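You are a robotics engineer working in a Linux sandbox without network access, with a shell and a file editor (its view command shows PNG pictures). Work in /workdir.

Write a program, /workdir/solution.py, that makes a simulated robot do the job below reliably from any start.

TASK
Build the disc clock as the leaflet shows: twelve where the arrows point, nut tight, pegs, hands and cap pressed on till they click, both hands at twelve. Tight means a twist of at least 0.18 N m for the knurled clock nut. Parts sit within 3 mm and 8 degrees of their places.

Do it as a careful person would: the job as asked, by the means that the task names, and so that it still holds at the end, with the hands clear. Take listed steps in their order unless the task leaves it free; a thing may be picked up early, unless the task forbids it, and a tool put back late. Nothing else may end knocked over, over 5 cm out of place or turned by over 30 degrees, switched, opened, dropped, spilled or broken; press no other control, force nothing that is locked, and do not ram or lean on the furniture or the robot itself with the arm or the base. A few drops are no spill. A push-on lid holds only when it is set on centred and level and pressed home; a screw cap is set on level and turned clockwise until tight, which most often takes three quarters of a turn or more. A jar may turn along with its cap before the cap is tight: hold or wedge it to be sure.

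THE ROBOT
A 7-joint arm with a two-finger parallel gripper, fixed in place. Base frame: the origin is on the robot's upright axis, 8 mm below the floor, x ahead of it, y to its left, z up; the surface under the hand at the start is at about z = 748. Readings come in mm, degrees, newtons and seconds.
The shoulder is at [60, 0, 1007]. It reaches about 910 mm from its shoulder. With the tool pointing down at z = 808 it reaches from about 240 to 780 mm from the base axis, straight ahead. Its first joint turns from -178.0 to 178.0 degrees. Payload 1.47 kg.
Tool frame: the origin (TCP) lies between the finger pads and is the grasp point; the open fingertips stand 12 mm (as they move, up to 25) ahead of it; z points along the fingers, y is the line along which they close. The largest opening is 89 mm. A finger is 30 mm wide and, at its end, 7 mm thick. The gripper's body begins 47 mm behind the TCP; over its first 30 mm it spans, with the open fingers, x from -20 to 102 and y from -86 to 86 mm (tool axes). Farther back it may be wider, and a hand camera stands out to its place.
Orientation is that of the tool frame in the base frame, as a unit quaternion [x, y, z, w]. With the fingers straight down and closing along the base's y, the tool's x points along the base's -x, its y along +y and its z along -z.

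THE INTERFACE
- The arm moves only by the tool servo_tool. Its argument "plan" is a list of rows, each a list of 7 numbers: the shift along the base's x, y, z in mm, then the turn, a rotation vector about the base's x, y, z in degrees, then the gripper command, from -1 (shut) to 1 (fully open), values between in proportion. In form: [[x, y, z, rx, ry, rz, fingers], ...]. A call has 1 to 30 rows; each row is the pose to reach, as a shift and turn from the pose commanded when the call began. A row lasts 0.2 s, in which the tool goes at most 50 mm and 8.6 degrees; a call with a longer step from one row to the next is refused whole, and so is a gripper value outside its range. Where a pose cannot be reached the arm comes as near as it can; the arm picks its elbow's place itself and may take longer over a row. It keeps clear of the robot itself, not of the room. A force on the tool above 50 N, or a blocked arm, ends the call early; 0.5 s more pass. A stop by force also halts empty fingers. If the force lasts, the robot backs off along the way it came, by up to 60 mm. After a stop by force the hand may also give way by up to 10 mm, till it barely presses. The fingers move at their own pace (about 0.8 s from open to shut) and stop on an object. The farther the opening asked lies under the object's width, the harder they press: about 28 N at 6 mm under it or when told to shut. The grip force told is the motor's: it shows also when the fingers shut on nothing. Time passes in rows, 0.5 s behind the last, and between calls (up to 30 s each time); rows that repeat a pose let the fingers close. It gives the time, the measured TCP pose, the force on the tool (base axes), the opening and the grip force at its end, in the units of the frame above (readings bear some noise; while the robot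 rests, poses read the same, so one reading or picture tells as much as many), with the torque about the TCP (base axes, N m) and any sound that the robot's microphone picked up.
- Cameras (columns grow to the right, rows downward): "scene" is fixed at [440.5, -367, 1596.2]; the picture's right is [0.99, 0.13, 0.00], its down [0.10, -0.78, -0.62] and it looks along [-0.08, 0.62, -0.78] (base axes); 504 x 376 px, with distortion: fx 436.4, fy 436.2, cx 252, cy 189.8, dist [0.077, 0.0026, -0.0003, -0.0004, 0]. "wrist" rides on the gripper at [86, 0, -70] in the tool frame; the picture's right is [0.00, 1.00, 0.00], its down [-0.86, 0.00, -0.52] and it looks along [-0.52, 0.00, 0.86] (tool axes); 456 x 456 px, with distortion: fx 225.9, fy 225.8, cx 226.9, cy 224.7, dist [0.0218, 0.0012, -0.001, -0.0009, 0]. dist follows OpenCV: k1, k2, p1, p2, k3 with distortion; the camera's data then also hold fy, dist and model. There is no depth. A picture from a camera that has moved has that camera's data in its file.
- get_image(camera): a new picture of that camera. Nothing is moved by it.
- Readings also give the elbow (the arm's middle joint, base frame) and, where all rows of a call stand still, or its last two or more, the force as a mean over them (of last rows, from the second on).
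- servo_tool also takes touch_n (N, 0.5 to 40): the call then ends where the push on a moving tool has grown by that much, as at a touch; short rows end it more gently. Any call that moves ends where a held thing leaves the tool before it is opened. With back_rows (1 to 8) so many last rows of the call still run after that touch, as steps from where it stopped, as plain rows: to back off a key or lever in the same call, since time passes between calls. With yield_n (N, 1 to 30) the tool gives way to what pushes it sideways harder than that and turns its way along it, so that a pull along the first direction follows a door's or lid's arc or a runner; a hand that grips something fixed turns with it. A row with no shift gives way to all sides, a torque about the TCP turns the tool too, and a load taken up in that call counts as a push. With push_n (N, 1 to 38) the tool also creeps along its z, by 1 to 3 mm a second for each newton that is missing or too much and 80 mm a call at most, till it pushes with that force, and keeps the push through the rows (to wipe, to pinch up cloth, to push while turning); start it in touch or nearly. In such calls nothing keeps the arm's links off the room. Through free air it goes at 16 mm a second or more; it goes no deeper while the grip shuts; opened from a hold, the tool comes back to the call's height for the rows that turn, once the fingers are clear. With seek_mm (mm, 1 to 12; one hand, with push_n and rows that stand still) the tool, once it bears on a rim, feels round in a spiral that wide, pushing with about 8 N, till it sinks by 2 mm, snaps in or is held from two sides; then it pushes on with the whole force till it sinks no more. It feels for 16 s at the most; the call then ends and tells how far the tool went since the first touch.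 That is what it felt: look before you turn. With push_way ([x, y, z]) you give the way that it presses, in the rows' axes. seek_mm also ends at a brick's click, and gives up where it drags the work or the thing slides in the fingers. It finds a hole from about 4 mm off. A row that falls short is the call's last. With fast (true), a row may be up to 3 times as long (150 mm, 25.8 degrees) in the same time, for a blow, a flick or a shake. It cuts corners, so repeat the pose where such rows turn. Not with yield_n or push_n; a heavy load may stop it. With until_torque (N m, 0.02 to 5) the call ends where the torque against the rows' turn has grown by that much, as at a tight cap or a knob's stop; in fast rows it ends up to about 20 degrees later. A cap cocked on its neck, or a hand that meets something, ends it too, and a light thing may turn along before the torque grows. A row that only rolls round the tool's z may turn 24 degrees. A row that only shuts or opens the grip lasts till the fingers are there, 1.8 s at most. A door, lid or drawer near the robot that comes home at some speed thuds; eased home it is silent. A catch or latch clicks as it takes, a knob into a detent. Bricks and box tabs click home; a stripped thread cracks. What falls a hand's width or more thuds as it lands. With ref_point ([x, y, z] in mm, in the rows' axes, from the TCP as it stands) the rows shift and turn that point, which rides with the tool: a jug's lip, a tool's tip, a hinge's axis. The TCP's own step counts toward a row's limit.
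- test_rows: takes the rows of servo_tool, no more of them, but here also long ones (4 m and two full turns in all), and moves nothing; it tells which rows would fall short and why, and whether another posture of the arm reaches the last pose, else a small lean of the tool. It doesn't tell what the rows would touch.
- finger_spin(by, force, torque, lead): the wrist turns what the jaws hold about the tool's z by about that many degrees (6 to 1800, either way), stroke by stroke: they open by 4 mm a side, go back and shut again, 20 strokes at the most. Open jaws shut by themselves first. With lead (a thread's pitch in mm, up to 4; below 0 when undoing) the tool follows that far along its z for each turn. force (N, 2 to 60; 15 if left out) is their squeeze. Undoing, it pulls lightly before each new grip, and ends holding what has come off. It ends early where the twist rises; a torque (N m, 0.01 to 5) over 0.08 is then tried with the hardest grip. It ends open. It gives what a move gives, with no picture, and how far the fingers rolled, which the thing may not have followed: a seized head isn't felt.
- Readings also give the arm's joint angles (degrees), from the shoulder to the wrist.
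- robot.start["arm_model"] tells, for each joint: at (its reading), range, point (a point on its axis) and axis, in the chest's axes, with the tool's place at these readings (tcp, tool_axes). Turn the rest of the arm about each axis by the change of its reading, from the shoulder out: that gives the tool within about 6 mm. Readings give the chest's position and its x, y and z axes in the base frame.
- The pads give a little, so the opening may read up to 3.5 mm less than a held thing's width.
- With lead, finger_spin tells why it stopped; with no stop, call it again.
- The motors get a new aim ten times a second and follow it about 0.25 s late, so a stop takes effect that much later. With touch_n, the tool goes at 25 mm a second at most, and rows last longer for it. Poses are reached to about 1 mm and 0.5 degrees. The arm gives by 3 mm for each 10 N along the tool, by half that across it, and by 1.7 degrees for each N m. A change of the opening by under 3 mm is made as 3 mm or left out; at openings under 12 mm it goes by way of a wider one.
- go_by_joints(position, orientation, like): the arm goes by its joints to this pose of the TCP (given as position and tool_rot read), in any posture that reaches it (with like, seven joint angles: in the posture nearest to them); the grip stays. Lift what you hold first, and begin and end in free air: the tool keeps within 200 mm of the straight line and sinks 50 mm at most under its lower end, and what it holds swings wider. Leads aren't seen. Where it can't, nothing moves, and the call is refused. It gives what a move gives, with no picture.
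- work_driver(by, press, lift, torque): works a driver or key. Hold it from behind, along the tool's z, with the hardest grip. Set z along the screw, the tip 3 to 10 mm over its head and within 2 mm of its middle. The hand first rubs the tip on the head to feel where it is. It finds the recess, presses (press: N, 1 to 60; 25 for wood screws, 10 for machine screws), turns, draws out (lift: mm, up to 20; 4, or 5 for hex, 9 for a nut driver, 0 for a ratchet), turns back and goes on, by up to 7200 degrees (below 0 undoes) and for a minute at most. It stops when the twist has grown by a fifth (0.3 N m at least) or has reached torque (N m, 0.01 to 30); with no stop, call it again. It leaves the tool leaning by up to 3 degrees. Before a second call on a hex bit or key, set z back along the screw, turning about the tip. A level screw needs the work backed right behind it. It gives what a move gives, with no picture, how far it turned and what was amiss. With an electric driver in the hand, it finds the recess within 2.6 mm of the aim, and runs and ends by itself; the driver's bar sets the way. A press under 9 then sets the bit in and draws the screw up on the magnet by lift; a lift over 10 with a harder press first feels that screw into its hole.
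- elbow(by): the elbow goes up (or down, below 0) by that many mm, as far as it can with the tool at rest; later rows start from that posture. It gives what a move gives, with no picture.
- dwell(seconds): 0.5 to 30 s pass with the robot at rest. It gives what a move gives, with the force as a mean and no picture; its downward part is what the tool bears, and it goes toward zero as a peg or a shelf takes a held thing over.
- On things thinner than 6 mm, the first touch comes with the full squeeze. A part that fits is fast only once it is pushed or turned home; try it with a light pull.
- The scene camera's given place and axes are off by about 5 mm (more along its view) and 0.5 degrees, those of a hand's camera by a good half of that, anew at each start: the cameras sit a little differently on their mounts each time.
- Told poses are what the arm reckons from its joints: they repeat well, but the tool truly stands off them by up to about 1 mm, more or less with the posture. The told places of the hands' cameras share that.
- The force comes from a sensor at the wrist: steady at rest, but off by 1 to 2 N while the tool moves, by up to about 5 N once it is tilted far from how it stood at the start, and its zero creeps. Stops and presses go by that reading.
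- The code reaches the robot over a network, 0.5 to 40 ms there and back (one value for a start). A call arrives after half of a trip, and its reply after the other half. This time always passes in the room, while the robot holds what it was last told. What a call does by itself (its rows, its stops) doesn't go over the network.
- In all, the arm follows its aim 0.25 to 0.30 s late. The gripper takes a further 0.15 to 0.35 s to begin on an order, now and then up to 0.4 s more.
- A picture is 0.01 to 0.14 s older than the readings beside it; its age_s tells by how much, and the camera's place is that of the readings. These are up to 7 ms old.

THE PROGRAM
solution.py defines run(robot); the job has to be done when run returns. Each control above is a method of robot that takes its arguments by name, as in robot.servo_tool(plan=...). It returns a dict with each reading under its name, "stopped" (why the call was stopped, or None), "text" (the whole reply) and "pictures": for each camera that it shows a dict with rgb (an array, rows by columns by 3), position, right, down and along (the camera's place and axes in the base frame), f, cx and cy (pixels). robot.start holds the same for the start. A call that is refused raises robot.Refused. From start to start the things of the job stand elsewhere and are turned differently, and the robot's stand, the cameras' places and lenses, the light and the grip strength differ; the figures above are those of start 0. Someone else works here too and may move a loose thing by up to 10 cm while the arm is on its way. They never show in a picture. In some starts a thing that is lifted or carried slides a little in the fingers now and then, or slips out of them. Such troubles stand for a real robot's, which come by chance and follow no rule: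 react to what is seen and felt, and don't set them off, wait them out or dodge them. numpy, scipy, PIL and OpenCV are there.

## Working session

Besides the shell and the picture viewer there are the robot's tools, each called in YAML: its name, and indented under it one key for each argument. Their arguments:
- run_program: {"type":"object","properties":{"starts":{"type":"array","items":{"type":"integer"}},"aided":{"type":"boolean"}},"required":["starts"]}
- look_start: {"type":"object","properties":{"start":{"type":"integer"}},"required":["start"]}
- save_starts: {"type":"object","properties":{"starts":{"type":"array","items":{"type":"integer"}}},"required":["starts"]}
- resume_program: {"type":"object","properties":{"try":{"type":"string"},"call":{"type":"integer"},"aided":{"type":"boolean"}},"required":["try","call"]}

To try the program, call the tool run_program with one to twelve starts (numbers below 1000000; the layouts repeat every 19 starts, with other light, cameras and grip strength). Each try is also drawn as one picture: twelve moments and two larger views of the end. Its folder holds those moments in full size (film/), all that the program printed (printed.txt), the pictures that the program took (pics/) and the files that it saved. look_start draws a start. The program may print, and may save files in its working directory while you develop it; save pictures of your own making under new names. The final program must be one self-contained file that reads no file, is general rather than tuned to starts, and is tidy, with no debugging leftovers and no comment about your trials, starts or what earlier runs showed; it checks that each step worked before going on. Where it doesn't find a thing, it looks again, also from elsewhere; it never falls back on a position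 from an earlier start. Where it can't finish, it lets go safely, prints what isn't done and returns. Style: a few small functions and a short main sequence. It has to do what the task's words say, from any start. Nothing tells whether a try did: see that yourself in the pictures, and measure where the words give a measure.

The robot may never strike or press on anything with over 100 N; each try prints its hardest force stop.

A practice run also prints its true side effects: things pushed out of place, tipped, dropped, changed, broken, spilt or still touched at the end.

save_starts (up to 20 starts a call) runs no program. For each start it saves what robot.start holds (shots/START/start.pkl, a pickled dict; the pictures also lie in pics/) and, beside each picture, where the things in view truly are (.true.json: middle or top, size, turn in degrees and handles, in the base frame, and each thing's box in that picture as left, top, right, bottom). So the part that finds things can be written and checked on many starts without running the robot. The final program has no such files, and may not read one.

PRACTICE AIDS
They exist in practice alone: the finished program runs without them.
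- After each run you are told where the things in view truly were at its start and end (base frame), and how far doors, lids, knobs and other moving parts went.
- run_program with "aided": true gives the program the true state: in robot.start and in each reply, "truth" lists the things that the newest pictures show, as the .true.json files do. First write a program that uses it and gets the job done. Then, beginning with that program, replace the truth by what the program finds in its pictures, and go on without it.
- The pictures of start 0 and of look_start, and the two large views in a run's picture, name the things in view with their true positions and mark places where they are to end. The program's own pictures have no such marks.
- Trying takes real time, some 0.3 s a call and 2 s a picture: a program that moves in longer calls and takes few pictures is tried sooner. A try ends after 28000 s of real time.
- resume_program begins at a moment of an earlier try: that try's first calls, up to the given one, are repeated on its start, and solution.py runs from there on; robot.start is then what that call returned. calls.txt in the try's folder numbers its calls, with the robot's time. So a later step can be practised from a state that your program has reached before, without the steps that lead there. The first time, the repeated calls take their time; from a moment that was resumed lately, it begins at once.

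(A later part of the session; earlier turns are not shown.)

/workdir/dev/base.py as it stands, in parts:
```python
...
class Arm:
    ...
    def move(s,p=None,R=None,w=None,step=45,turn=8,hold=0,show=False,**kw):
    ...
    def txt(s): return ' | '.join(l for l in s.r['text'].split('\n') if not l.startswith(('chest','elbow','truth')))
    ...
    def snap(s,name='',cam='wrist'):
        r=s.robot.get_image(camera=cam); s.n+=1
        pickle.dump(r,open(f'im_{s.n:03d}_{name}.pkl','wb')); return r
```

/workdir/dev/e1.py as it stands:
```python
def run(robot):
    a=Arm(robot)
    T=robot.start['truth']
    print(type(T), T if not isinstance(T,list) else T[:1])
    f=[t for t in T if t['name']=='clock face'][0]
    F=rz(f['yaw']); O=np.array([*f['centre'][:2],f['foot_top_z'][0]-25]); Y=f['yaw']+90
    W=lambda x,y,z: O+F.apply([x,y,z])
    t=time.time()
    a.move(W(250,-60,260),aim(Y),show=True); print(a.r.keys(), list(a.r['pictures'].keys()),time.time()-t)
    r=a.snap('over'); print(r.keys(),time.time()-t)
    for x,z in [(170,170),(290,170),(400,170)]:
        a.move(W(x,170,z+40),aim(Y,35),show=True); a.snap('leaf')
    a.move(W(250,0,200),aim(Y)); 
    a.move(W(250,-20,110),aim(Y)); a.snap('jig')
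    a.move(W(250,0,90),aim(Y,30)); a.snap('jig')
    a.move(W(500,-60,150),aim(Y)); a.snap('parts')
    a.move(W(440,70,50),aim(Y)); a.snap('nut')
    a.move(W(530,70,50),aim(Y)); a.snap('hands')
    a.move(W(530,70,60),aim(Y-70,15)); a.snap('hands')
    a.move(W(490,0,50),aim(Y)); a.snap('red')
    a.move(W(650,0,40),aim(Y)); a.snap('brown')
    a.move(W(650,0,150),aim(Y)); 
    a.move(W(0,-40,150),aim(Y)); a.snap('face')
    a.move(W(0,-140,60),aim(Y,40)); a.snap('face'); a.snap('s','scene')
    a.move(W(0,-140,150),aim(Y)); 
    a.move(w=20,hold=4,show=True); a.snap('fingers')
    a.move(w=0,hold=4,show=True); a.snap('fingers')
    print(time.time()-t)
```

```bash
cd /workdir; ls -R runs/003_start0 | head -80; cat runs/003_start0/calls.txt | cut -c1-200 | head -50; head -c 1500 runs/003_start0/printed.txt
cat > mont.py <<'E'
import sys,cv2,numpy as np,pickle
def load(f):
    if f.endswith('.pkl'):
        r=pickle.load(open(f,'rb')); return list(r['pictures'].values())[0]['rgb'][:,:,::-1].copy()
    return cv2.imread(f)
out,cols,sc=sys.argv[1],int(sys.argv[2]),float(sys.argv[3])
fs=sys.argv[4:]; crop=None
if ',' in fs[0]: crop=list(map(int,fs[0].split(','))); fs=fs[1:]
ims=[]
for f in fs:
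    im=load(f)
    if crop: im=im[crop[1]:crop[3],crop[0]:crop[2]]
    im=cv2.resize(im,None,fx=sc,fy=sc,interpolation=cv2.INTER_CUBIC if sc>=1 else cv2.INTER_AREA)
    cv2.putText(im,f.split('/')[-1][:-4],(2,12),0,.45,(0,255,255),1); ims.append(im)
h=max(i.shape[0] for i in ims); w=max(i.shape[1] for i in ims)
rows=-(-len(ims)//cols); M=np.zeros((rows*h,cols*w,3),np.uint8)
for k,i in enumerate(ims): M[k//cols*h:k//cols*h+i.shape[0],k%cols*w:k%cols*w+i.shape[1]]=i
cv2.imwrite(out,M)
E
python3 mont.py v/a.png 2 1.7 runs/003_start0/im_00[1-4]*
```

```text
runs/003_start0:
calls.txt
film
film.png
im_001_over.pkl
im_002_leaf.pkl
im_003_leaf.pkl
im_004_leaf.pkl
im_005_jig.pkl
im_006_jig.pkl
im_007_parts.pkl
im_008_nut.pkl
im_009_hands.pkl
im_010_hands.pkl
im_011_red.pkl
im_012_brown.pkl
im_013_face.pkl
im_014_face.pkl
im_015_s.pkl
im_016_fingers.pkl
im_017_fingers.pkl
pics
printed.txt
solution.py

runs/003_start0/film:
00_0s.png
01_5s.png
02_5s.png
03_12s.png
04_18s.png
05_18s.png
06_26s.png
07_26s.png
08_28s.png
09_34s.png
10_34s.png
11_34s.png

runs/003_start0/pics:
000_scene.json
000_scene.png
000_wrist.json
000_wrist.png
002_wrist.json
002_wrist.png
004_wrist.json
004_wrist.png
007_wrist.json
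007_wrist.png
009_wrist.json
009_wrist.png
012_wrist.json
012_wrist.png
015_wrist.json
015_wrist.png
017_wrist.json
017_wrist.png
019_wrist.json
019_wrist.png
021_wrist.json
021_wrist.png
024_wrist.json
024_wrist.png
026_wrist.json
026_wrist.png
028_wrist.json
028_wrist.png
032_wrist.json
032_wrist.png
034_wrist.json
034_wrist.png
035_scene.json
035_scene.png
038_wrist.json
038_wrist.png
041_wrist.json
041_wrist.png
1 1.8 s servo_tool
2 1.8 s get_image
3 3.5 s servo_tool
4 3.5 s get_image
5 5.4 s servo_tool
6 5.4 s get_image
7 6.7 s servo_tool
8 6.7 s get_image
9 8.4 s servo_tool
10 10.3 s servo_tool
11 10.3 s get_image
12 11.8 s servo_tool
13 11.8 s get_image
14 13.6 s servo_tool
15 13.6 s get_image
16 14.9 s servo_tool
17 14.9 s get_image
18 15.8 s servo_tool
19 15.8 s get_image
20 18.1 s servo_tool
21 18.1 s get_image
22 20.5 s servo_tool
23 20.5 s get_image
24 21.8 s servo_tool
25 21.8 s get_image
26 22.9 s servo_tool
27 26.4 s servo_tool
28 26.5 s get_image
29 28.0 s servo_tool
30 28.0 s get_image
31 28.0 s get_image
32 29.9 s servo_tool
33 32.2 s servo_tool
34 32.2 s get_image
35 34.1 s servo_tool
36 34.1 s get_image
<class 'list'> [{'name': 'clock face', 'centre': [201.0, 506.0, 781.0], 'size': [200.0, 200.0, 15.0], 'yaw': -47.0, 'tilt': 0, 'foot_top_z': [773.0, 788.0]}]
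>> [ 327.6  282.2 1008. ] {} time: 1.8 | position: [327.3, 281.4, 1008.1] | tool_rot: [-0.367, 0.93, 0.002, 0.0] | wrist_force: [0.2, -0.3, -0.1] | wrist_torque: [0.03, 0.05, 0.01] | width: 88.8 | gripper_force: 0.0 | joint angles: [59.7, -17.6, -11.9, 127.7, -3.6, 69.4, -173.4] | joints allow a turn about the tool's z of: [360.0, 0.0]
dict_keys(['stopped', 'text', 'time', 'position', 'tool_rot', 'wrist_force', 'wrist_torque', 'width', 'gripper_force', 'joint angles', 'elbow', "joints allow a turn about the tool's z of", 'chest position', 'chest axes', 'truth', 'pictures']) [] 0.7700259685516357
dict_keys(['stopped', 'text', 'taken', 'truth', 'pictures']) 1.144864797592163
>> [441.3 497.6 958. ] {} time: 3.5 | position: [441.1, 497.4, 958.4] | tool_rot: [-0.35, 0.887, 0.111, 0.279] | wrist_force: [0.1, 0.6, 1.0] | wrist_torque: [-0.11, 0.05, -0.03] | width: 88.8 | gripper_force: 0.1 | joint angles: [61.2, 12.5, -8.8, 117.8, -13.9, 15.9, -157.6] | joints allow a turn about the tool's z of: [330.0, -20.0]
>> [523.1 409.8 958. ] {} time: 5.4 | position: [521.7, 411.1, 957.8] | tool_rot: [-0.349, 0.887, 0.112, 0.279] | wrist_force: [-0.1, 0.5, 0.6] | wrist_torque: [-0.1, 0.02, -0.03] | width: 88.8 | gripper_force: 0.1 | joint angles: [22.5, 11.4, 19.1, 120.5, -7.8, 13.8, -176.0] | joints allow a turn about the tool's z of: [
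```

View /workdir/v/a.png

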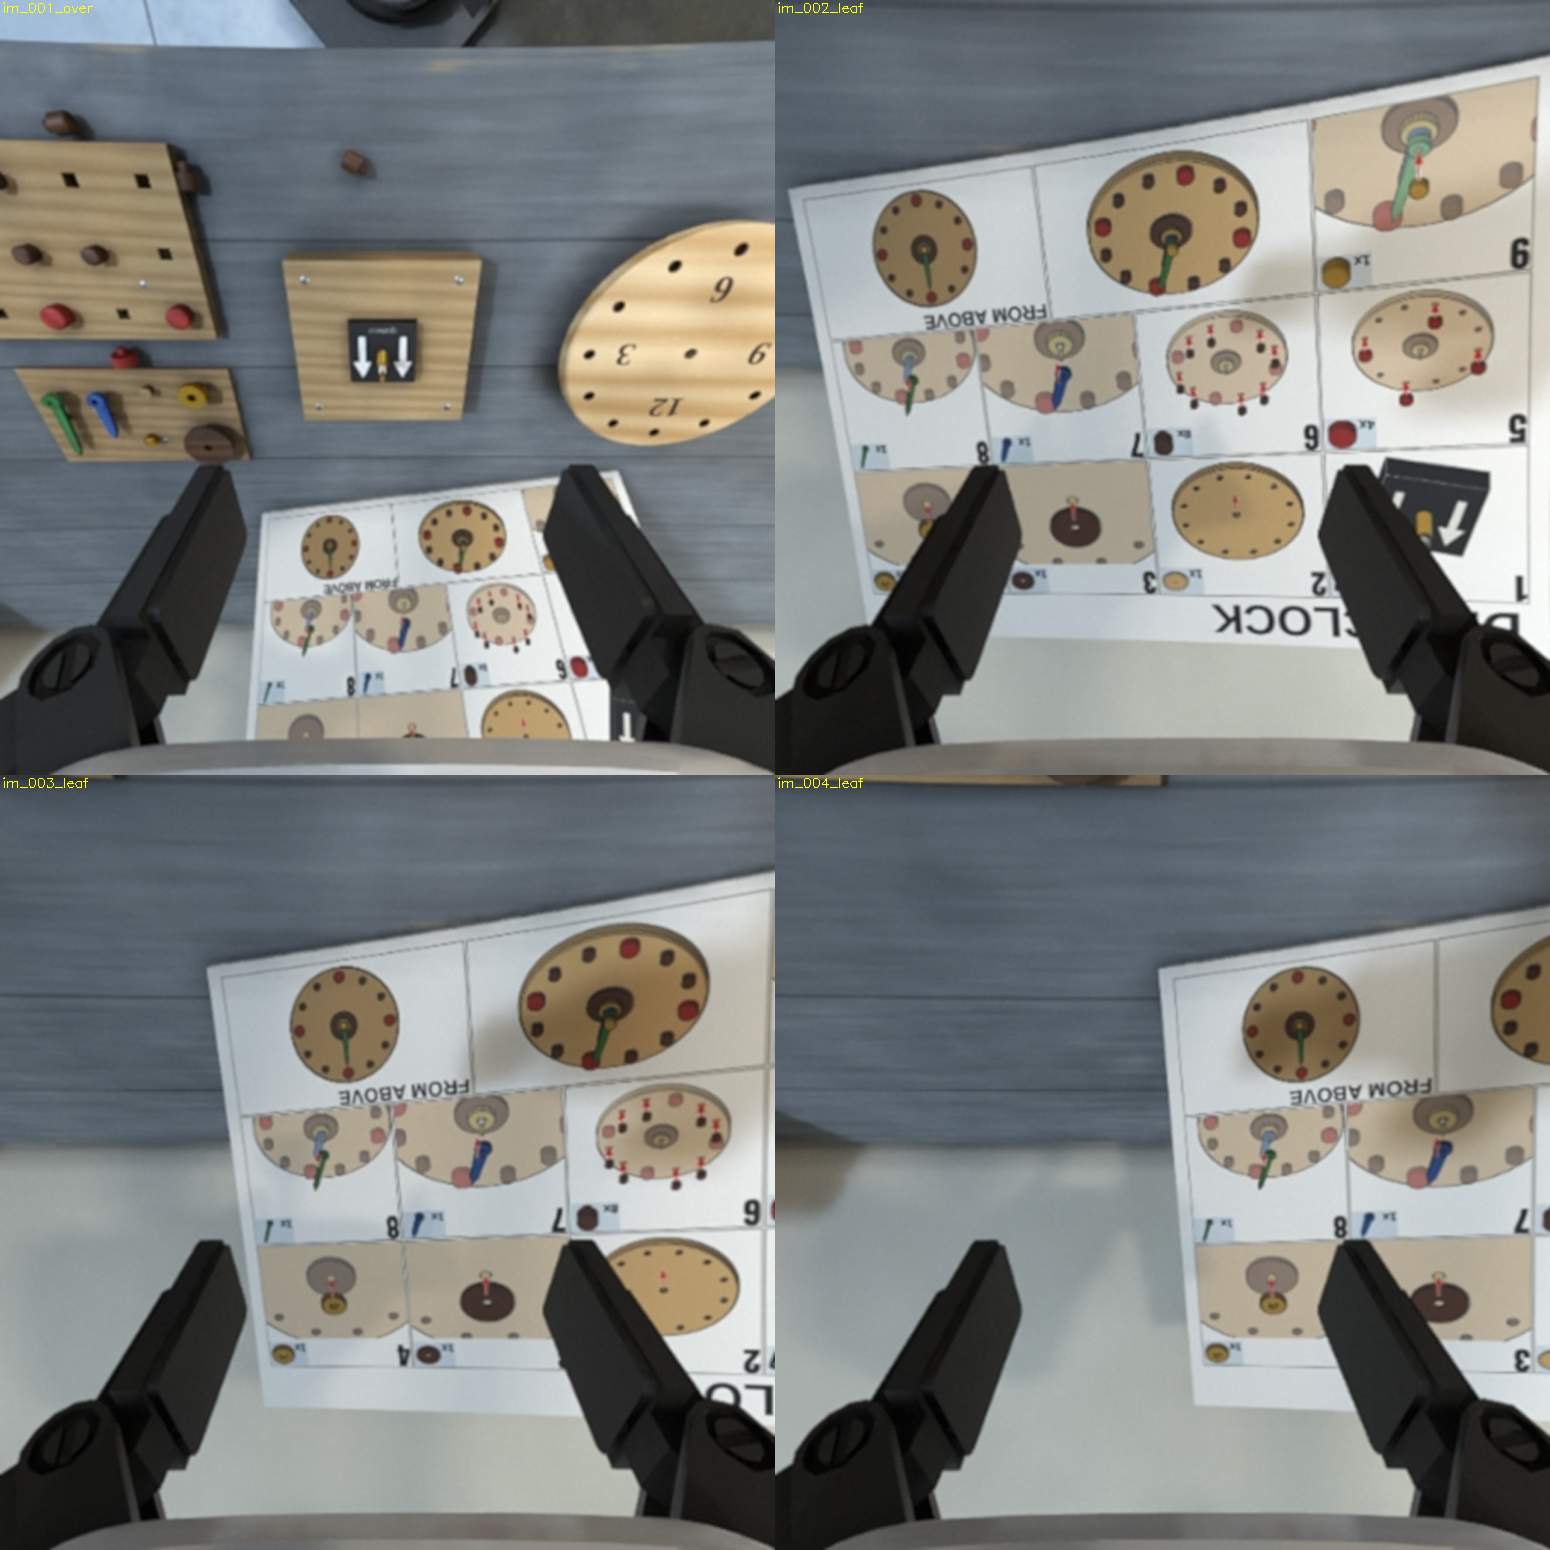

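```bash
cd /workdir; python3 mont.py v/a.png 2 1.7 0,0,456,340 runs/003_start0/im_00[5-9]* runs/003_start0/im_010*;  python3 mont.py v/b.png 2 1.5 0,0,504,376 runs/003_start0/im_01[1-6]*
```

```text
(no output)
```

View /workdir/v/a.png

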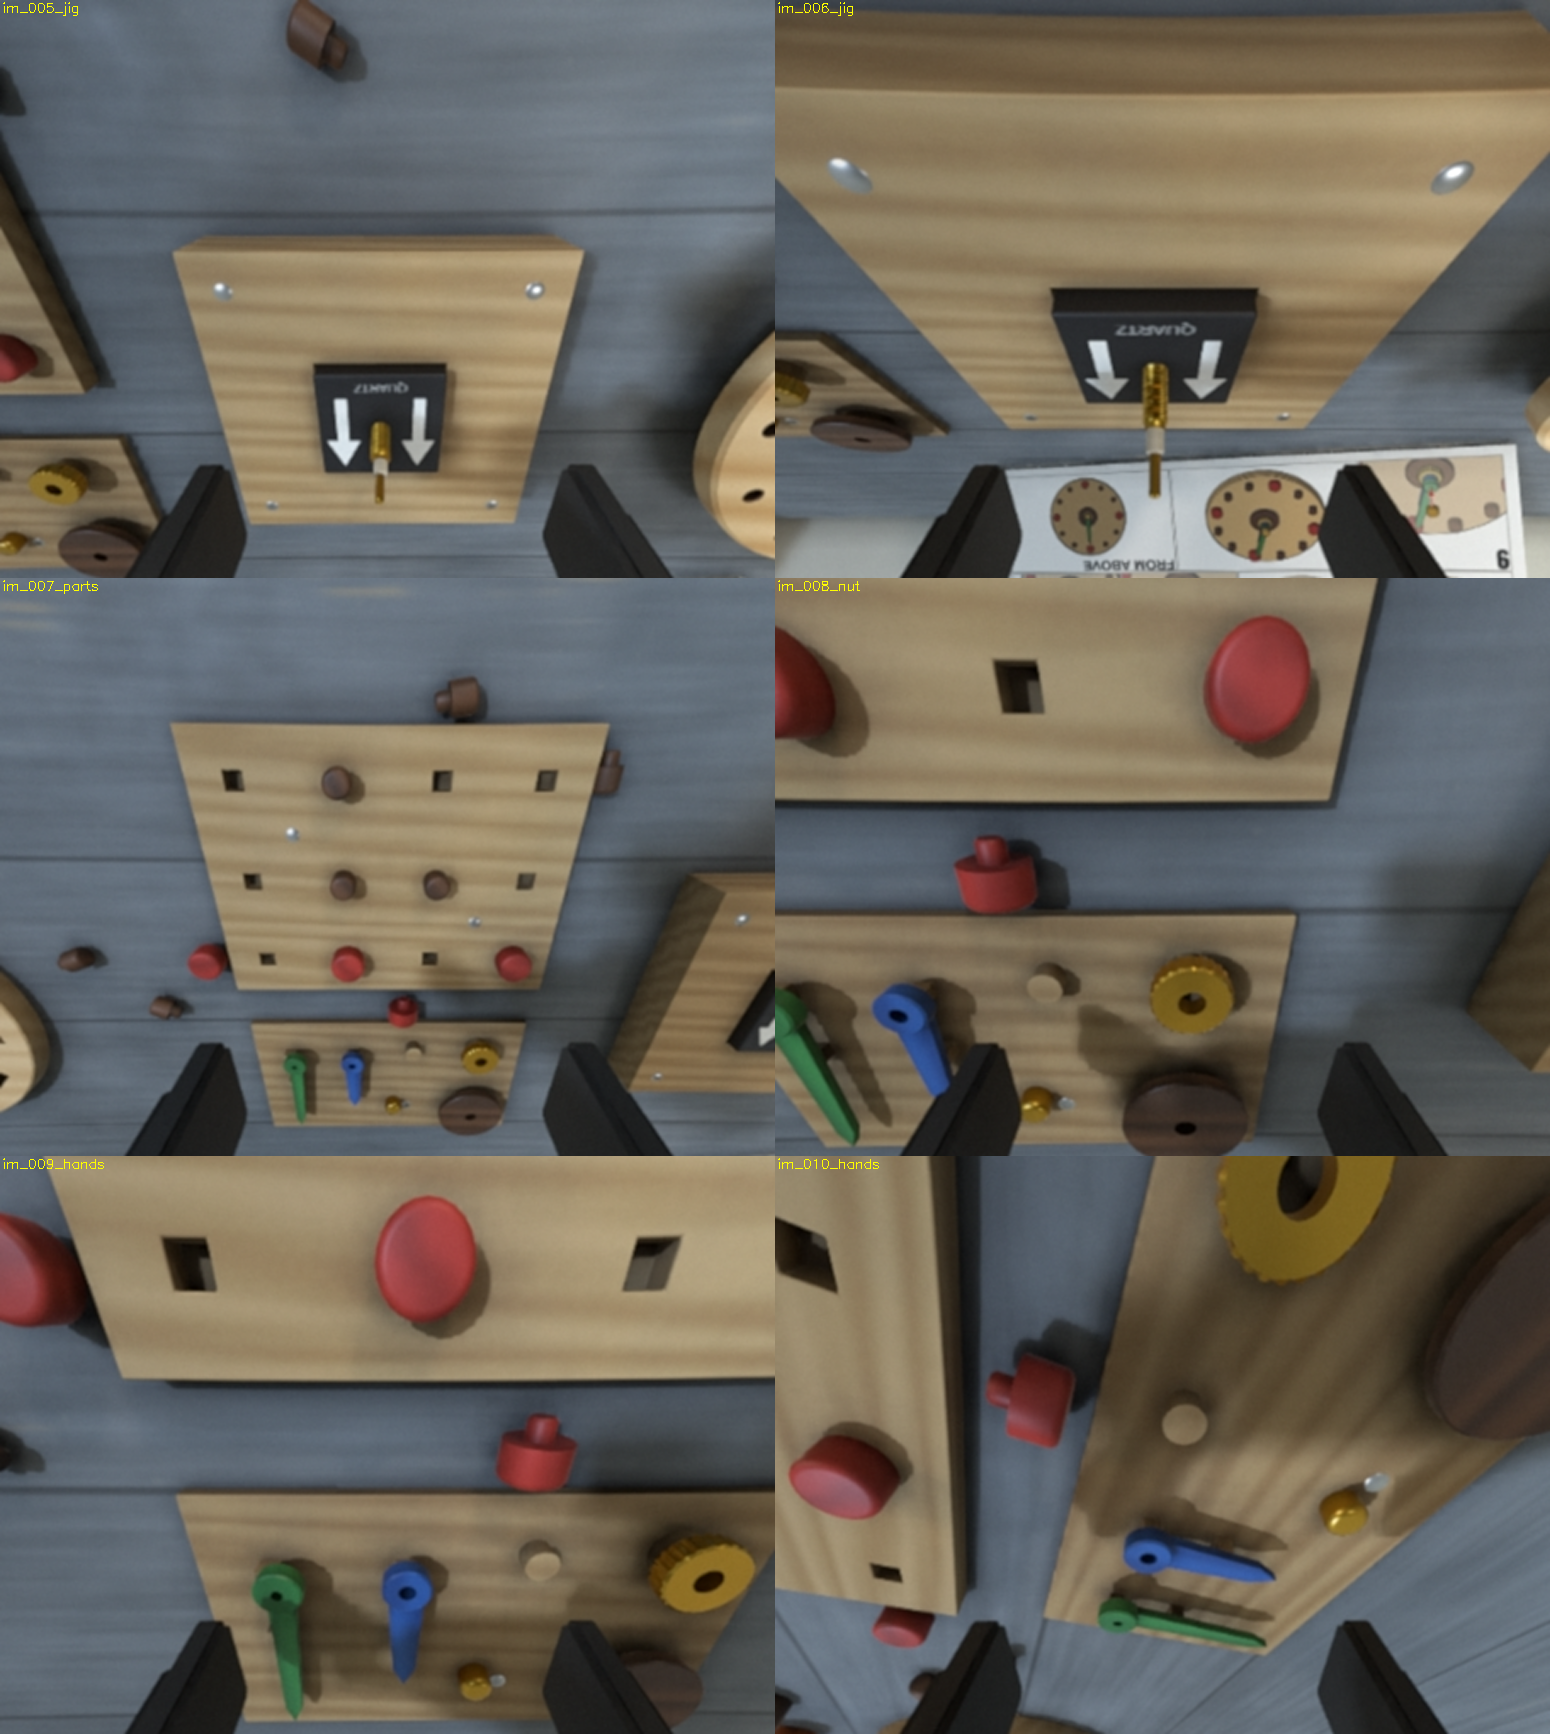

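View /workdir/v/b.png

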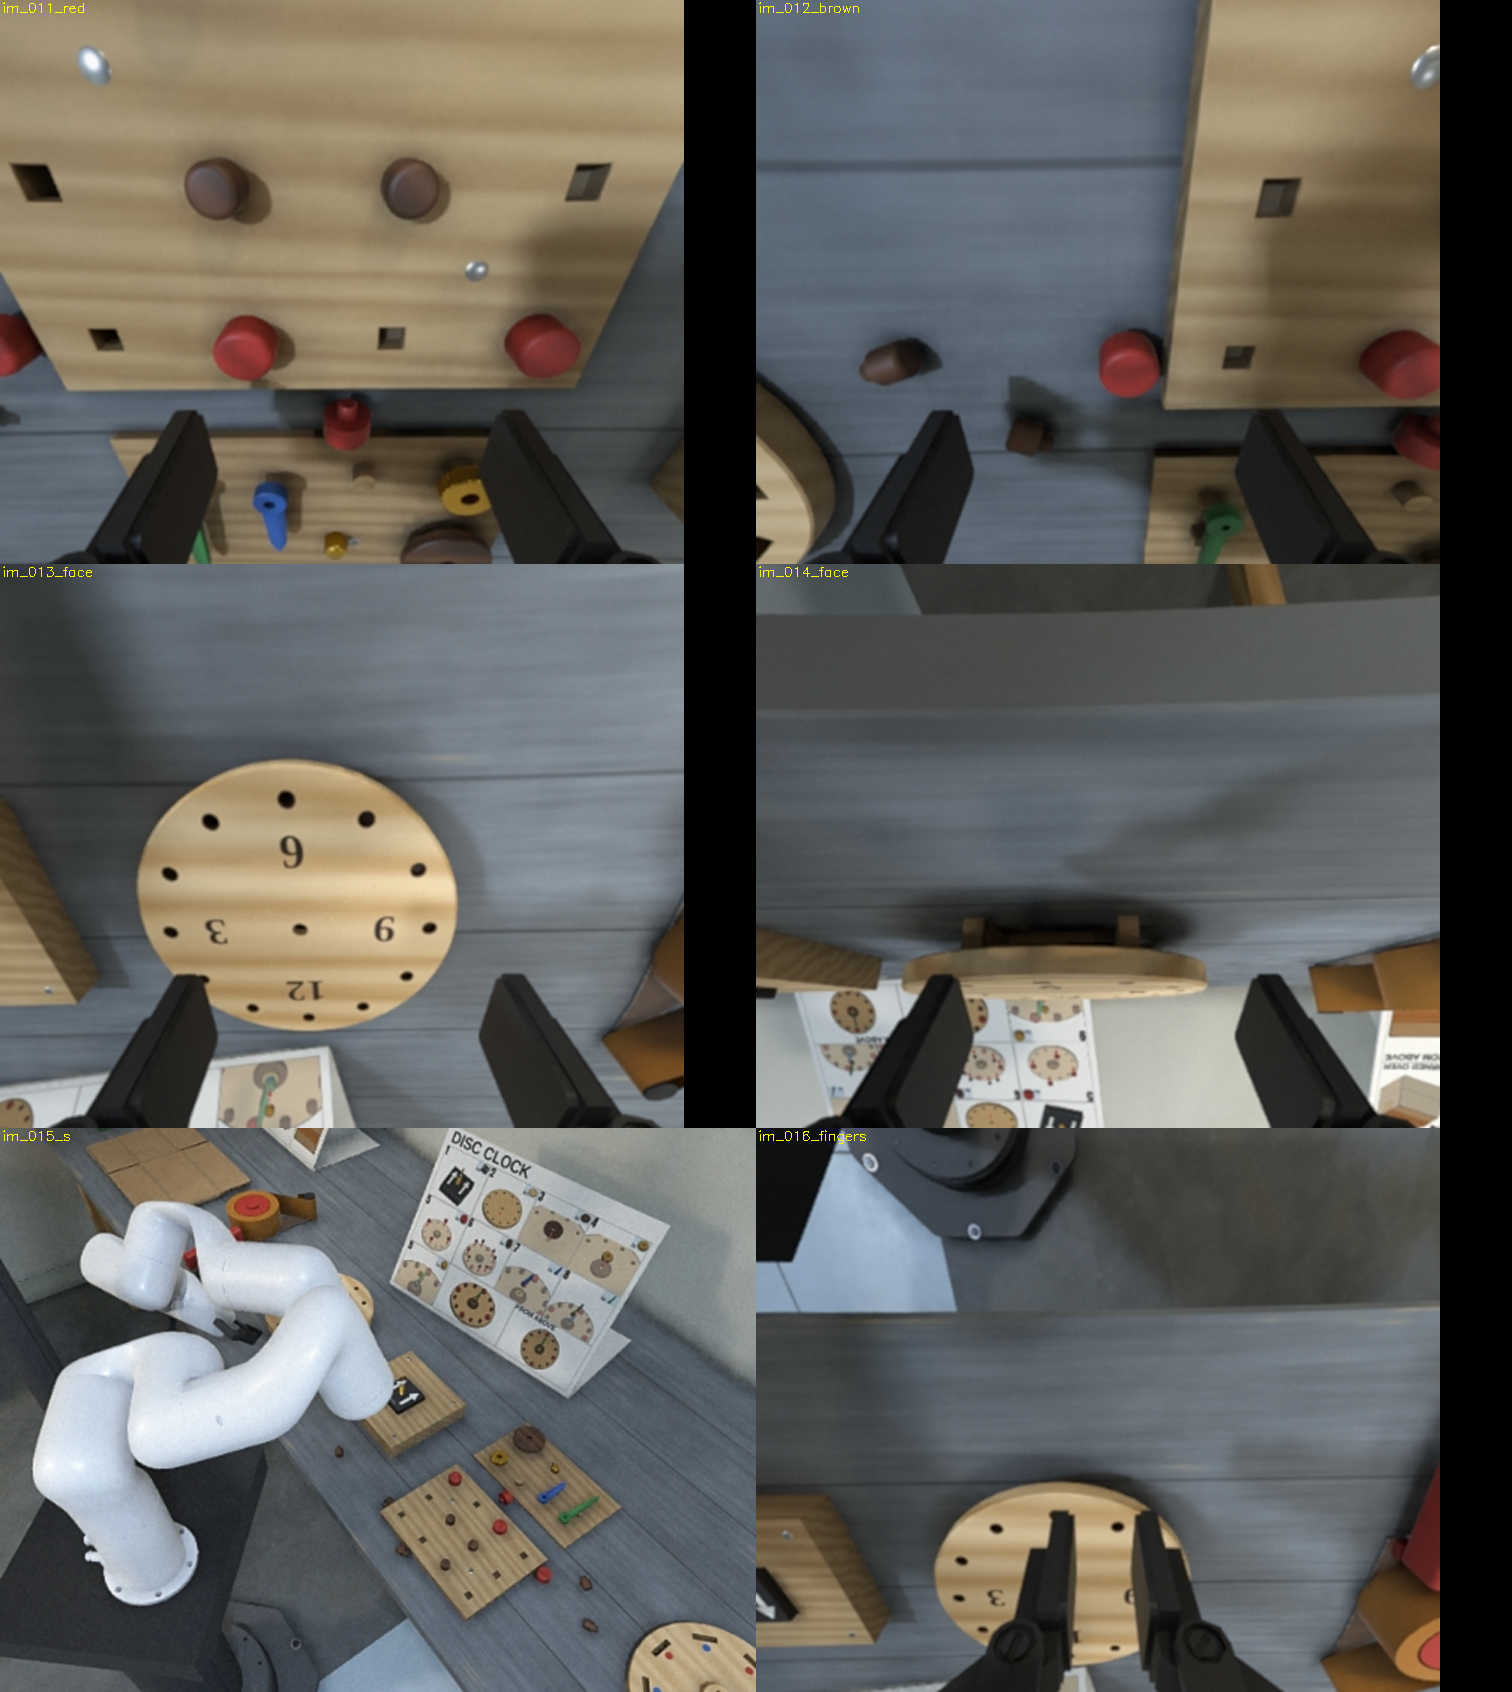

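```bash
cd /workdir; python3 - <<'E'
import pickle,glob,numpy as np
for f in sorted(glob.glob('runs/003_start0/im_*.pkl'))[4:10]:
    r=pickle.load(open(f,'rb')); print(f,r['taken'],r['text'][:100],sorted({t['name'] for t in r['truth']}))
print({k:v for k,v in r['pictures']['wrist'].items() if k!='rgb'})
from scipy.spatial.transform import Rotation as Rot
for s in [0,1,2,5,12]:
    d=pickle.load(open(f'shots/{s}/start.pkl','rb')); m=d['arm_model']
    # zero configuration
    P=np.array(m['point']);A=np.array(m['axis']);T=np.eye(4);out=[]
    for i in range(7):
        out.append((np.round(T[:3,:3]@P[i]+T[:3,3],1).tolist(),np.round(T[:3,:3]@A[i],3).tolist()))
        R=Rot.from_rotvec(-A[i]/np.linalg.norm(A[i])*m['at'][i],degrees=True).as_matrix(); M=np.eye(4);M[:3,:3]=R;M[:3,3]=P[i]-R@P[i];T=T@M
    if s<2: print(out,np.round(T[:3,:3]@m['tcp']+T[:3,3],1),np.round(T[:3,:3]@np.array(m['tool_axes']).T,3).tolist())
    w=d['pictures']['wrist'];R=Rot.from_quat(d['tool_rot']).inv()
    print(s,np.round(R.apply(w['position']-d['position']),2),np.round(R.apply(w['along']),4),w['f'],w['cx'],w['cy'],w['dist'],d['pictures']['scene']['position'])
E
```

```text
runs/003_start0/im_005_jig.pkl  taken ['brown centre disc', 'clock face', 'knurled clock nut', 'large red peg', 'short blue hour hand', 'small brown peg']
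runs/003_start0/im_006_jig.pkl  taken ['brown centre disc', 'clock face', 'knurled clock nut', 'large red peg', 'short blue hour hand', 'small brown peg']
runs/003_start0/im_007_parts.pkl  taken ['brown centre disc', 'clock face', 'knurled clock nut', 'large red peg', 'short blue hour hand', 'small brown peg']
runs/003_start0/im_008_nut.pkl  taken ['brown centre disc', 'clock face', 'knurled clock nut', 'large red peg', 'short blue hour hand', 'small brown peg']
runs/003_start0/im_009_hands.pkl  taken ['brown centre disc', 'clock face', 'knurled clock nut', 'large red peg', 'short blue hour hand', 'small brown peg']
runs/003_start0/im_010_hands.pkl  taken ['brown centre disc', 'clock face', 'knurled clock nut', 'large red peg', 'short blue hour hand', 'small brown peg']
{'position': array([522.9, 211.9, 853.7]), 'right': array([0.4583, 0.8887, 0.0037]), 'down': array([ 0.6133, -0.3193,  0.7224]), 'along': array([ 0.6433, -0.3289, -0.6915]), 'f': 225.9, 'cx': 226.9, 'cy': 224.7, 'fy': 225.8, 'dist': array([ 0.0218,  0.0012, -0.001 , -0.0009,  0.    ]), 'model': 'radial', 'age_s': 0.028}
[([60.0, 0.0, 0.0], [0.0, 0.0, 1.0]), ([60.0, 0.0, 0.0], [0.0, 1.0, 0.0]), ([60.0, -0.0, 293.0], [-0.0, -0.0, 1.0]), ([112.5, 0.0, 293.1], [0.0, 1.0, 0.0]), ([35.0, -0.0, 635.5], [0.0, -0.0, 1.0]), ([35.0, -0.0, 635.5], [-0.0, 1.0, 0.0]), ([-41.0, -0.1, 732.5], [-0.0, -0.0, 1.0])] [-4.100e+01 -1.000e-01  8.823e+02] [[-1.0, -0.0, -0.0], [0.0, -1.0, -0.0], [-0.0, -0.0, 1.0]]
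0 [ 86.2  -0.8 -70.3] [-0.5171  0.      0.8559] 225.9 226.9 224.7 [ 0.0218  0.0012 -0.001  -0.0009  0.    ] [ 440.5 -367.  1596.2]
[([60.0, 0.0, 0.0], [0.0, 0.0, 1.0]), ([60.0, 0.0, 0.0], [0.0, 1.0, 0.0]), ([60.0, 0.0, 293.0], [0.0, -0.0, 1.0]), ([112.5, -0.0, 293.0], [0.0, 1.0, -0.0]), ([35.0, 0.0, 635.6], [-0.0, 0.0, 1.0]), ([35.0, 0.0, 635.6], [-0.0, 1.0, -0.0]), ([-41.0, -0.0, 732.6], [-0.0, -0.0, 1.0])] [-4.090e+01 -1.000e-01  8.824e+02] [[-1.0, 0.0, -0.0], [-0.0, -1.0, -0.0], [-0.0, -0.0, 1.0]]
1 [ 86.    -0.63 -70.1 ] [-0.5156 -0.0009  0.8568] 225.9 226.9 224.7 [ 0.0218  0.0012 -0.001  -0.0009  0.    ] [-291.3 -441.4 1282.1]
2 [ 85.6  -0.5 -70.1] [-5.164e-01 -1.000e-04  8.563e-01] 225.9 226.9 224.7 [ 0.0218  0.0012 -0.001  -0.0009  0.    ] [-248.2 -595.4 1256.9]
5 [ 86.3  -0.8 -70.1] [-0.5162  0.0017  0.8565] 225.9 226.9 224.7 [ 0.0218  0.0012 -0.001  -0.0009  0.    ] [ 646.5 -235.4 1598.6]
12 [ 85.96  -0.54 -69.97] [-0.5176  0.0009  0.8556] 225.9 226.9 224.7 [ 0.0218  0.0012 -0.001  -0.0009  0.    ] [-144.  -797.8 1180.8]
```

```bash
cd /workdir; cat > dev/kin.py <<'E'
from scipy.optimize import least_squares
class Kin:
    def __init__(s,start):
        m=start['arm_model']; s.at=np.array(m['at']); s.lim=np.array(m['range']); c=np.array(start['chest position'])
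        s.P=np.array(m['point']+[m['tcp']])+c; s.A=np.array(m['axis']); s.A/=np.linalg.norm(s.A,axis=1)[:,None]; s.T=Rot.from_matrix(np.array(m['tool_axes']).T).as_matrix()
    def fk(s,q):
        Rs=Rot.from_rotvec(s.A*(q-s.at)[:,None],degrees=True).as_matrix(); R=np.eye(3); P=[s.P[0]]; A=[]
        for i in range(7):
            A.append(R@s.A[i]); R=R@Rs[i]; P.append(P[-1]+R@(s.P[i+1]-s.P[i]))
        return np.array(P),np.array(A),R@s.T
    def ik(s,p,R,q,margin=8,it=80):
        q=np.array(q,float); M=R.as_matrix(); lo,hi=s.lim[:,0]+margin,s.lim[:,1]-margin
        for k in range(it):
            P,A,T=s.fk(q)
            e=np.r_[(p-P[7])/300,Rot.from_matrix(M@T.T).as_rotvec()]
            J=np.vstack([np.cross(A,P[7]-P[:7]).T/300,A.T])
            Ji=J.T@np.linalg.inv(J@J.T+1e-3*np.eye(6))
            g=np.zeros(7)
            if k<it-15:
                g[2]=-np.radians(q[2])*.5
                g+=np.radians(np.clip(q,lo+20,hi-20)-q)
            d=Ji@e+g-Ji@(J@g)
            q=np.clip(q+np.degrees(d/max(1,np.abs(d).max()/.4)),lo,hi)
        return q if np.linalg.norm(e)<2e-3 else None
    def solve(s,p,R):
        w=p-R.apply([0,0,250])-s.P[0]; az=np.degrees(np.arctan2(w[1],w[0])); out=[]
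        for q5,q6 in [(0,50),(0,-40),(70,70),(-70,70)]:
            q=np.array([az,10,0,125,q5,q6,0.])
            v=s.fk(q)[2].T@R.as_matrix(); q[6]=np.degrees(np.arctan2(v[1,0]-v[0,1],v[0,0]+v[1,1]))
            q=s.ik(p,R,q)
            if q is not None: out.append(q)
        return out
def jump(a,K,p,R,q=None):
    if q is None: q=K.solve(np.array(p),R)[0]
    a.r=a.robot.go_by_joints(position=[float(x) for x in p],orientation=R.as_quat().tolist(),like=q.tolist()); print('jump',np.round(q),a.txt())
    a.p=np.array(p,float); a.R=R
E
cat > dev/e2.py <<'E'
def run(robot):
    a=Arm(robot); K=Kin(robot.start)
    c=robot.start['pictures']['scene']
    p=c['position']+c['along']*380+c['down']*0
    a.move(a.p+[0,0,100],w=14)
    z=c['right']
    for x in [-c['down'],c['along'],-c['along']]:
        R=Rot.from_matrix(np.array([x,np.cross(z,x),z]).T)
        try:
            jump(a,K,p+z*130,R); a.move(w=14,hold=3,show=True); r=a.snap('g','scene'); pickle.dump(a.r,open(f'st_{a.n:03d}.pkl','wb'))
            if x is c['along']:
                a.move(w=45,hold=3,show=True); r=a.snap('g','scene'); pickle.dump(a.r,open(f'st_{a.n:03d}.pkl','wb'))
        except Exception as e: print('X',repr(e))
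E
cat dev/base.py dev/kin.py dev/e2.py > solution.py
```

```text
(no output)
```

run_program:
  starts: [5]

```text
start 5: the program ran to its end; ended at 23 s after 12 calls; force stops 0; side effects: none; picture: runs/004_start5/film.png
truly, at the start (base frame, mm): clock face middle [239.0, 538.0, 777.0], turned -40.0 degrees; brown centre disc middle [649.0, 349.0, 762.0], turned -38.0 degrees; small brown peg middle [307.0, 260.0, 752.0], turned -168.0 degrees; small brown peg middle [525.0, 139.0, 760.0], turned -40.0 degrees; small brown peg middle [531.0, 87.0, 752.0], turned 160.0 degrees; small brown peg middle [602.0, 75.0, 760.0], turned -40.0 degrees; small brown peg middle [386.0, 245.0, 752.0], turned 37.0 degrees; small brown peg middle [556.0, 177.0, 760.0], turned -40.0 degrees; small brown peg middle [595.0, 145.0, 760.0], turned -40.0 degrees; small brown peg middle [633.0, 113.0, 760.0], turned -40.0 degrees; large red peg middle [576.0, 270.0, 754.0], turned 161.0 degrees; large red peg middle [588.0, 216.0, 760.0], turned -40.0 degrees; large red peg middle [627.0, 184.0, 760.0], turned -40.0 degrees; large red peg middle [665.0, 152.0, 760.0], turned -40.0 degrees; knurled clock nut middle [609.0, 303.0, 763.0], turned -43.0 degrees; short blue hour hand middle [697.0, 264.0, 762.0], turned -43.0 degrees
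truly, at the end (base frame, mm): clock face middle [239.0, 538.0, 777.0], turned -40.0 degrees; brown centre disc middle [649.0, 349.0, 762.0], turned -38.0 degrees; small brown peg middle [525.0, 139.0, 760.0], turned -40.0 degrees; small brown peg middle [531.0, 87.0, 752.0], turned 160.0 degrees; small brown peg middle [602.0, 75.0, 760.0], turned -40.0 degrees; small brown peg middle [556.0, 177.0, 760.0], turned -40.0 degrees; small brown peg middle [595.0, 145.0, 760.0], turned -40.0 degrees; small brown peg middle [633.0, 113.0, 760.0], turned -40.0 degrees; large red peg middle [576.0, 270.0, 754.0], turned 161.0 degrees; large red peg middle [588.0, 216.0, 760.0], turned -40.0 degrees; large red peg middle [627.0, 184.0, 760.0], turned -40.0 degrees; large red peg middle [665.0, 152.0, 760.0], turned -40.0 degrees; short blue hour hand middle [697.0, 264.0, 762.0], turned -43.0 degrees; long green minute hand middle [736.0, 242.0, 762.0], turned -40.0 degrees; brass spindle cap middle [667.0, 294.0, 756.0], turned -29.0 degrees
jump [  -3.   -9.    3.  108.  109.   25. -162.] time: 7.7 | position: [671.5, 33.5, 1300.8] | tool_rot: [0.561, 0.431, 0.686, 0.168] | wrist_force: [-0.1, -1.4, -1.1] | wrist_torque: [0.08, -0.16, 0.19] | width: 13.6 | gripper_force: 0.1 | joint angles: [-5.6, -8.9, 4.9, 107.8, 109.4, 26.1, -161.9]
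>> [ 671.1   33.5 1301.4] {} time: 9.1 | position: [670.9, 33.5, 1301.2] | tool_rot: [0.561, 0.431, 0.687, 0.169] | wrist_force: [0.0, -1.2, -1.1] | mean force: [-0.01, -1.32, -1.27] | wrist_torque: [0.08, -0.16, 0.17] | width: 13.6 | gripper_force: 0.1 | joint angles: [-5.6, -9.0, 4.9, 107.9, 109.4, 26.1, -161.8] | joints allow a turn about the tool's z of: [340.0, -10.0]
jump [-17.   6.   0. 101. -72. -44. -76.] time: 13.5 | position: [671.2, 33.2, 1301.2] | tool_rot: [0.092, 0.7, 0.364, 0.607] | wrist_force: [0.0, -1.0, -0.9] | wrist_torque: [0.07, -0.13, 0.15] | width: 13.6 | gripper_force: 0.1 | joint angles: [-25.0, 5.8, 8.3, 101.1, -71.7, -42.9, -76.9]
>> [ 671.1   33.5 1301.4] {} time: 14.8 | position: [670.9, 33.6, 1301.2] | tool_rot: [0.092, 0.7, 0.364, 0.607] | wrist_force: [0.0, -0.8, -1.0] | mean force: [-0.19, -1.05, -0.97] | wrist_torque: [0.07, -0.14, 0.11] | width: 13.6 | gripper_force: 0.1 | joint angles: [-25.0, 5.7, 8.3, 101.2, -71.6, -42.8, -76.9] | joints allow a turn about the tool's z of: [250.0, -100.0]
>> [ 671.1   33.5 1301.4] {} time: 16.8 | position: [670.9, 33.6, 1301.2] | tool_rot: [0.092, 0.7, 0.364, 0.607] | wrist_force: [-0.2, -1.3, -1.0] | mean force: [-0.17, -1.07, -0.96] | wrist_torque: [0.07, -0.14, 0.17] | width: 44.9 | gripper_force: 0.0 | joint angles: [-25.0, 5.7, 8.3, 101.2, -71.6, -42.8, -76.9] | joints allow a turn about the tool's z of: [250.0, -100.0]
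jump [ -0.  -9.  -0. 108. 109.  25. -73.] time: 21.2 | position: [671.0, 34.1, 1301.6] | tool_rot: [0.702, -0.094, 0.605, -0.364] | wrist_force: [-0.1, -1.4, -1.1] | wrist_torque: [0.07, -0.15, 0.2] | width: 44.9 | gripper_force: 0.0 | joint angles: [3.4, -9.0, -2.8, 107.6, 108.8, 24.2, -72.4]
>> [ 671.1   33.5 1301.4] {} time: 23.2 | position: [671.0, 33.9, 1301.7] | tool_rot: [0.702, -0.094, 0.605, -0.364] | wrist_force: [0.0, -1.3, -1.0] | mean force: [-0.06, -1.33, -1.0] | wrist_torque: [0.07, -0.14, 0.19] | width: 13.6 | gripper_force: 0.0 | joint angles: [3.3, -9.0, -2.8, 107.6, 108.8, 24.2, -72.4] | joints allow a turn about the tool's z of: [250.0, -100.0]
```

```bash
cd /workdir; cat > vt.py <<'E'
import pickle,numpy as np,cv2,glob
from scipy.spatial.transform import Rotation as Rot
def pic(f): return list(pickle.load(open(f,'rb'))['pictures'].values())[0]
def proj(c,P):
    X=(np.asarray(P,float)-c['position'])@np.array([c['right'],c['down'],c['along']]).T
    x,y=X[...,0]/X[...,2],X[...,1]/X[...,2]; k1,k2,p1,p2,k3=c['dist']; r=x*x+y*y; g=1+r*(k1+r*(k2+r*k3))
    return np.stack([c['f']*(x*g+2*p1*x*y+p2*(r+2*x*x))+c['cx'],c['fy']*(y*g+p1*(r+2*y*y)+2*p2*x*y)+c['cy']],-1)
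def plane(c,O,U,V,u0,u1,v0,v1,s,grid=10):
    u=np.arange(u0,u1,1/s);v=np.arange(v1,v0,-1/s)
    P=np.array(O)+u[None,:,None]*np.array(U)+v[:,None,None]*np.array(V)
    im=cv2.remap(c['rgb'][:,:,::-1].copy(),proj(c,P).astype('f4'),None,cv2.INTER_CUBIC)
    if grid:
      for a in range(-(-u0//grid)*grid,u1,grid):
        cv2.putText(im,str(a),(int((a-u0)*s)-8,10),0,.35,(0,255,255))
        for b in range(-(-v0//grid)*grid,v1,grid):
            cv2.circle(im,(int((a-u0)*s),int((v1-b)*s)),1,(0,0,255),-1)
            cv2.putText(im,str(b),(0,int((v1-b)*s)+4),0,.35,(0,255,255))
    return im
E
python3 - <<'E'
from vt import *
o=[]
for n in [1,2,3,4]:
    c=pic(f'runs/004_start5/im_{n:03d}_g.pkl'); r=pickle.load(open(f'runs/004_start5/st_{n:03d}.pkl','rb')); M=Rot.from_quat(r['tool_rot']).as_matrix()
    o.append(plane(c,r['position'],M[:,2],M[:,0 if n==1 else 1],-280,40,-130,130,2.4,20))
cv2.imwrite('v/a.png',np.vstack([np.hstack(o[:2]),np.hstack(o[2:])]))
E
```

```text
(no output)
```

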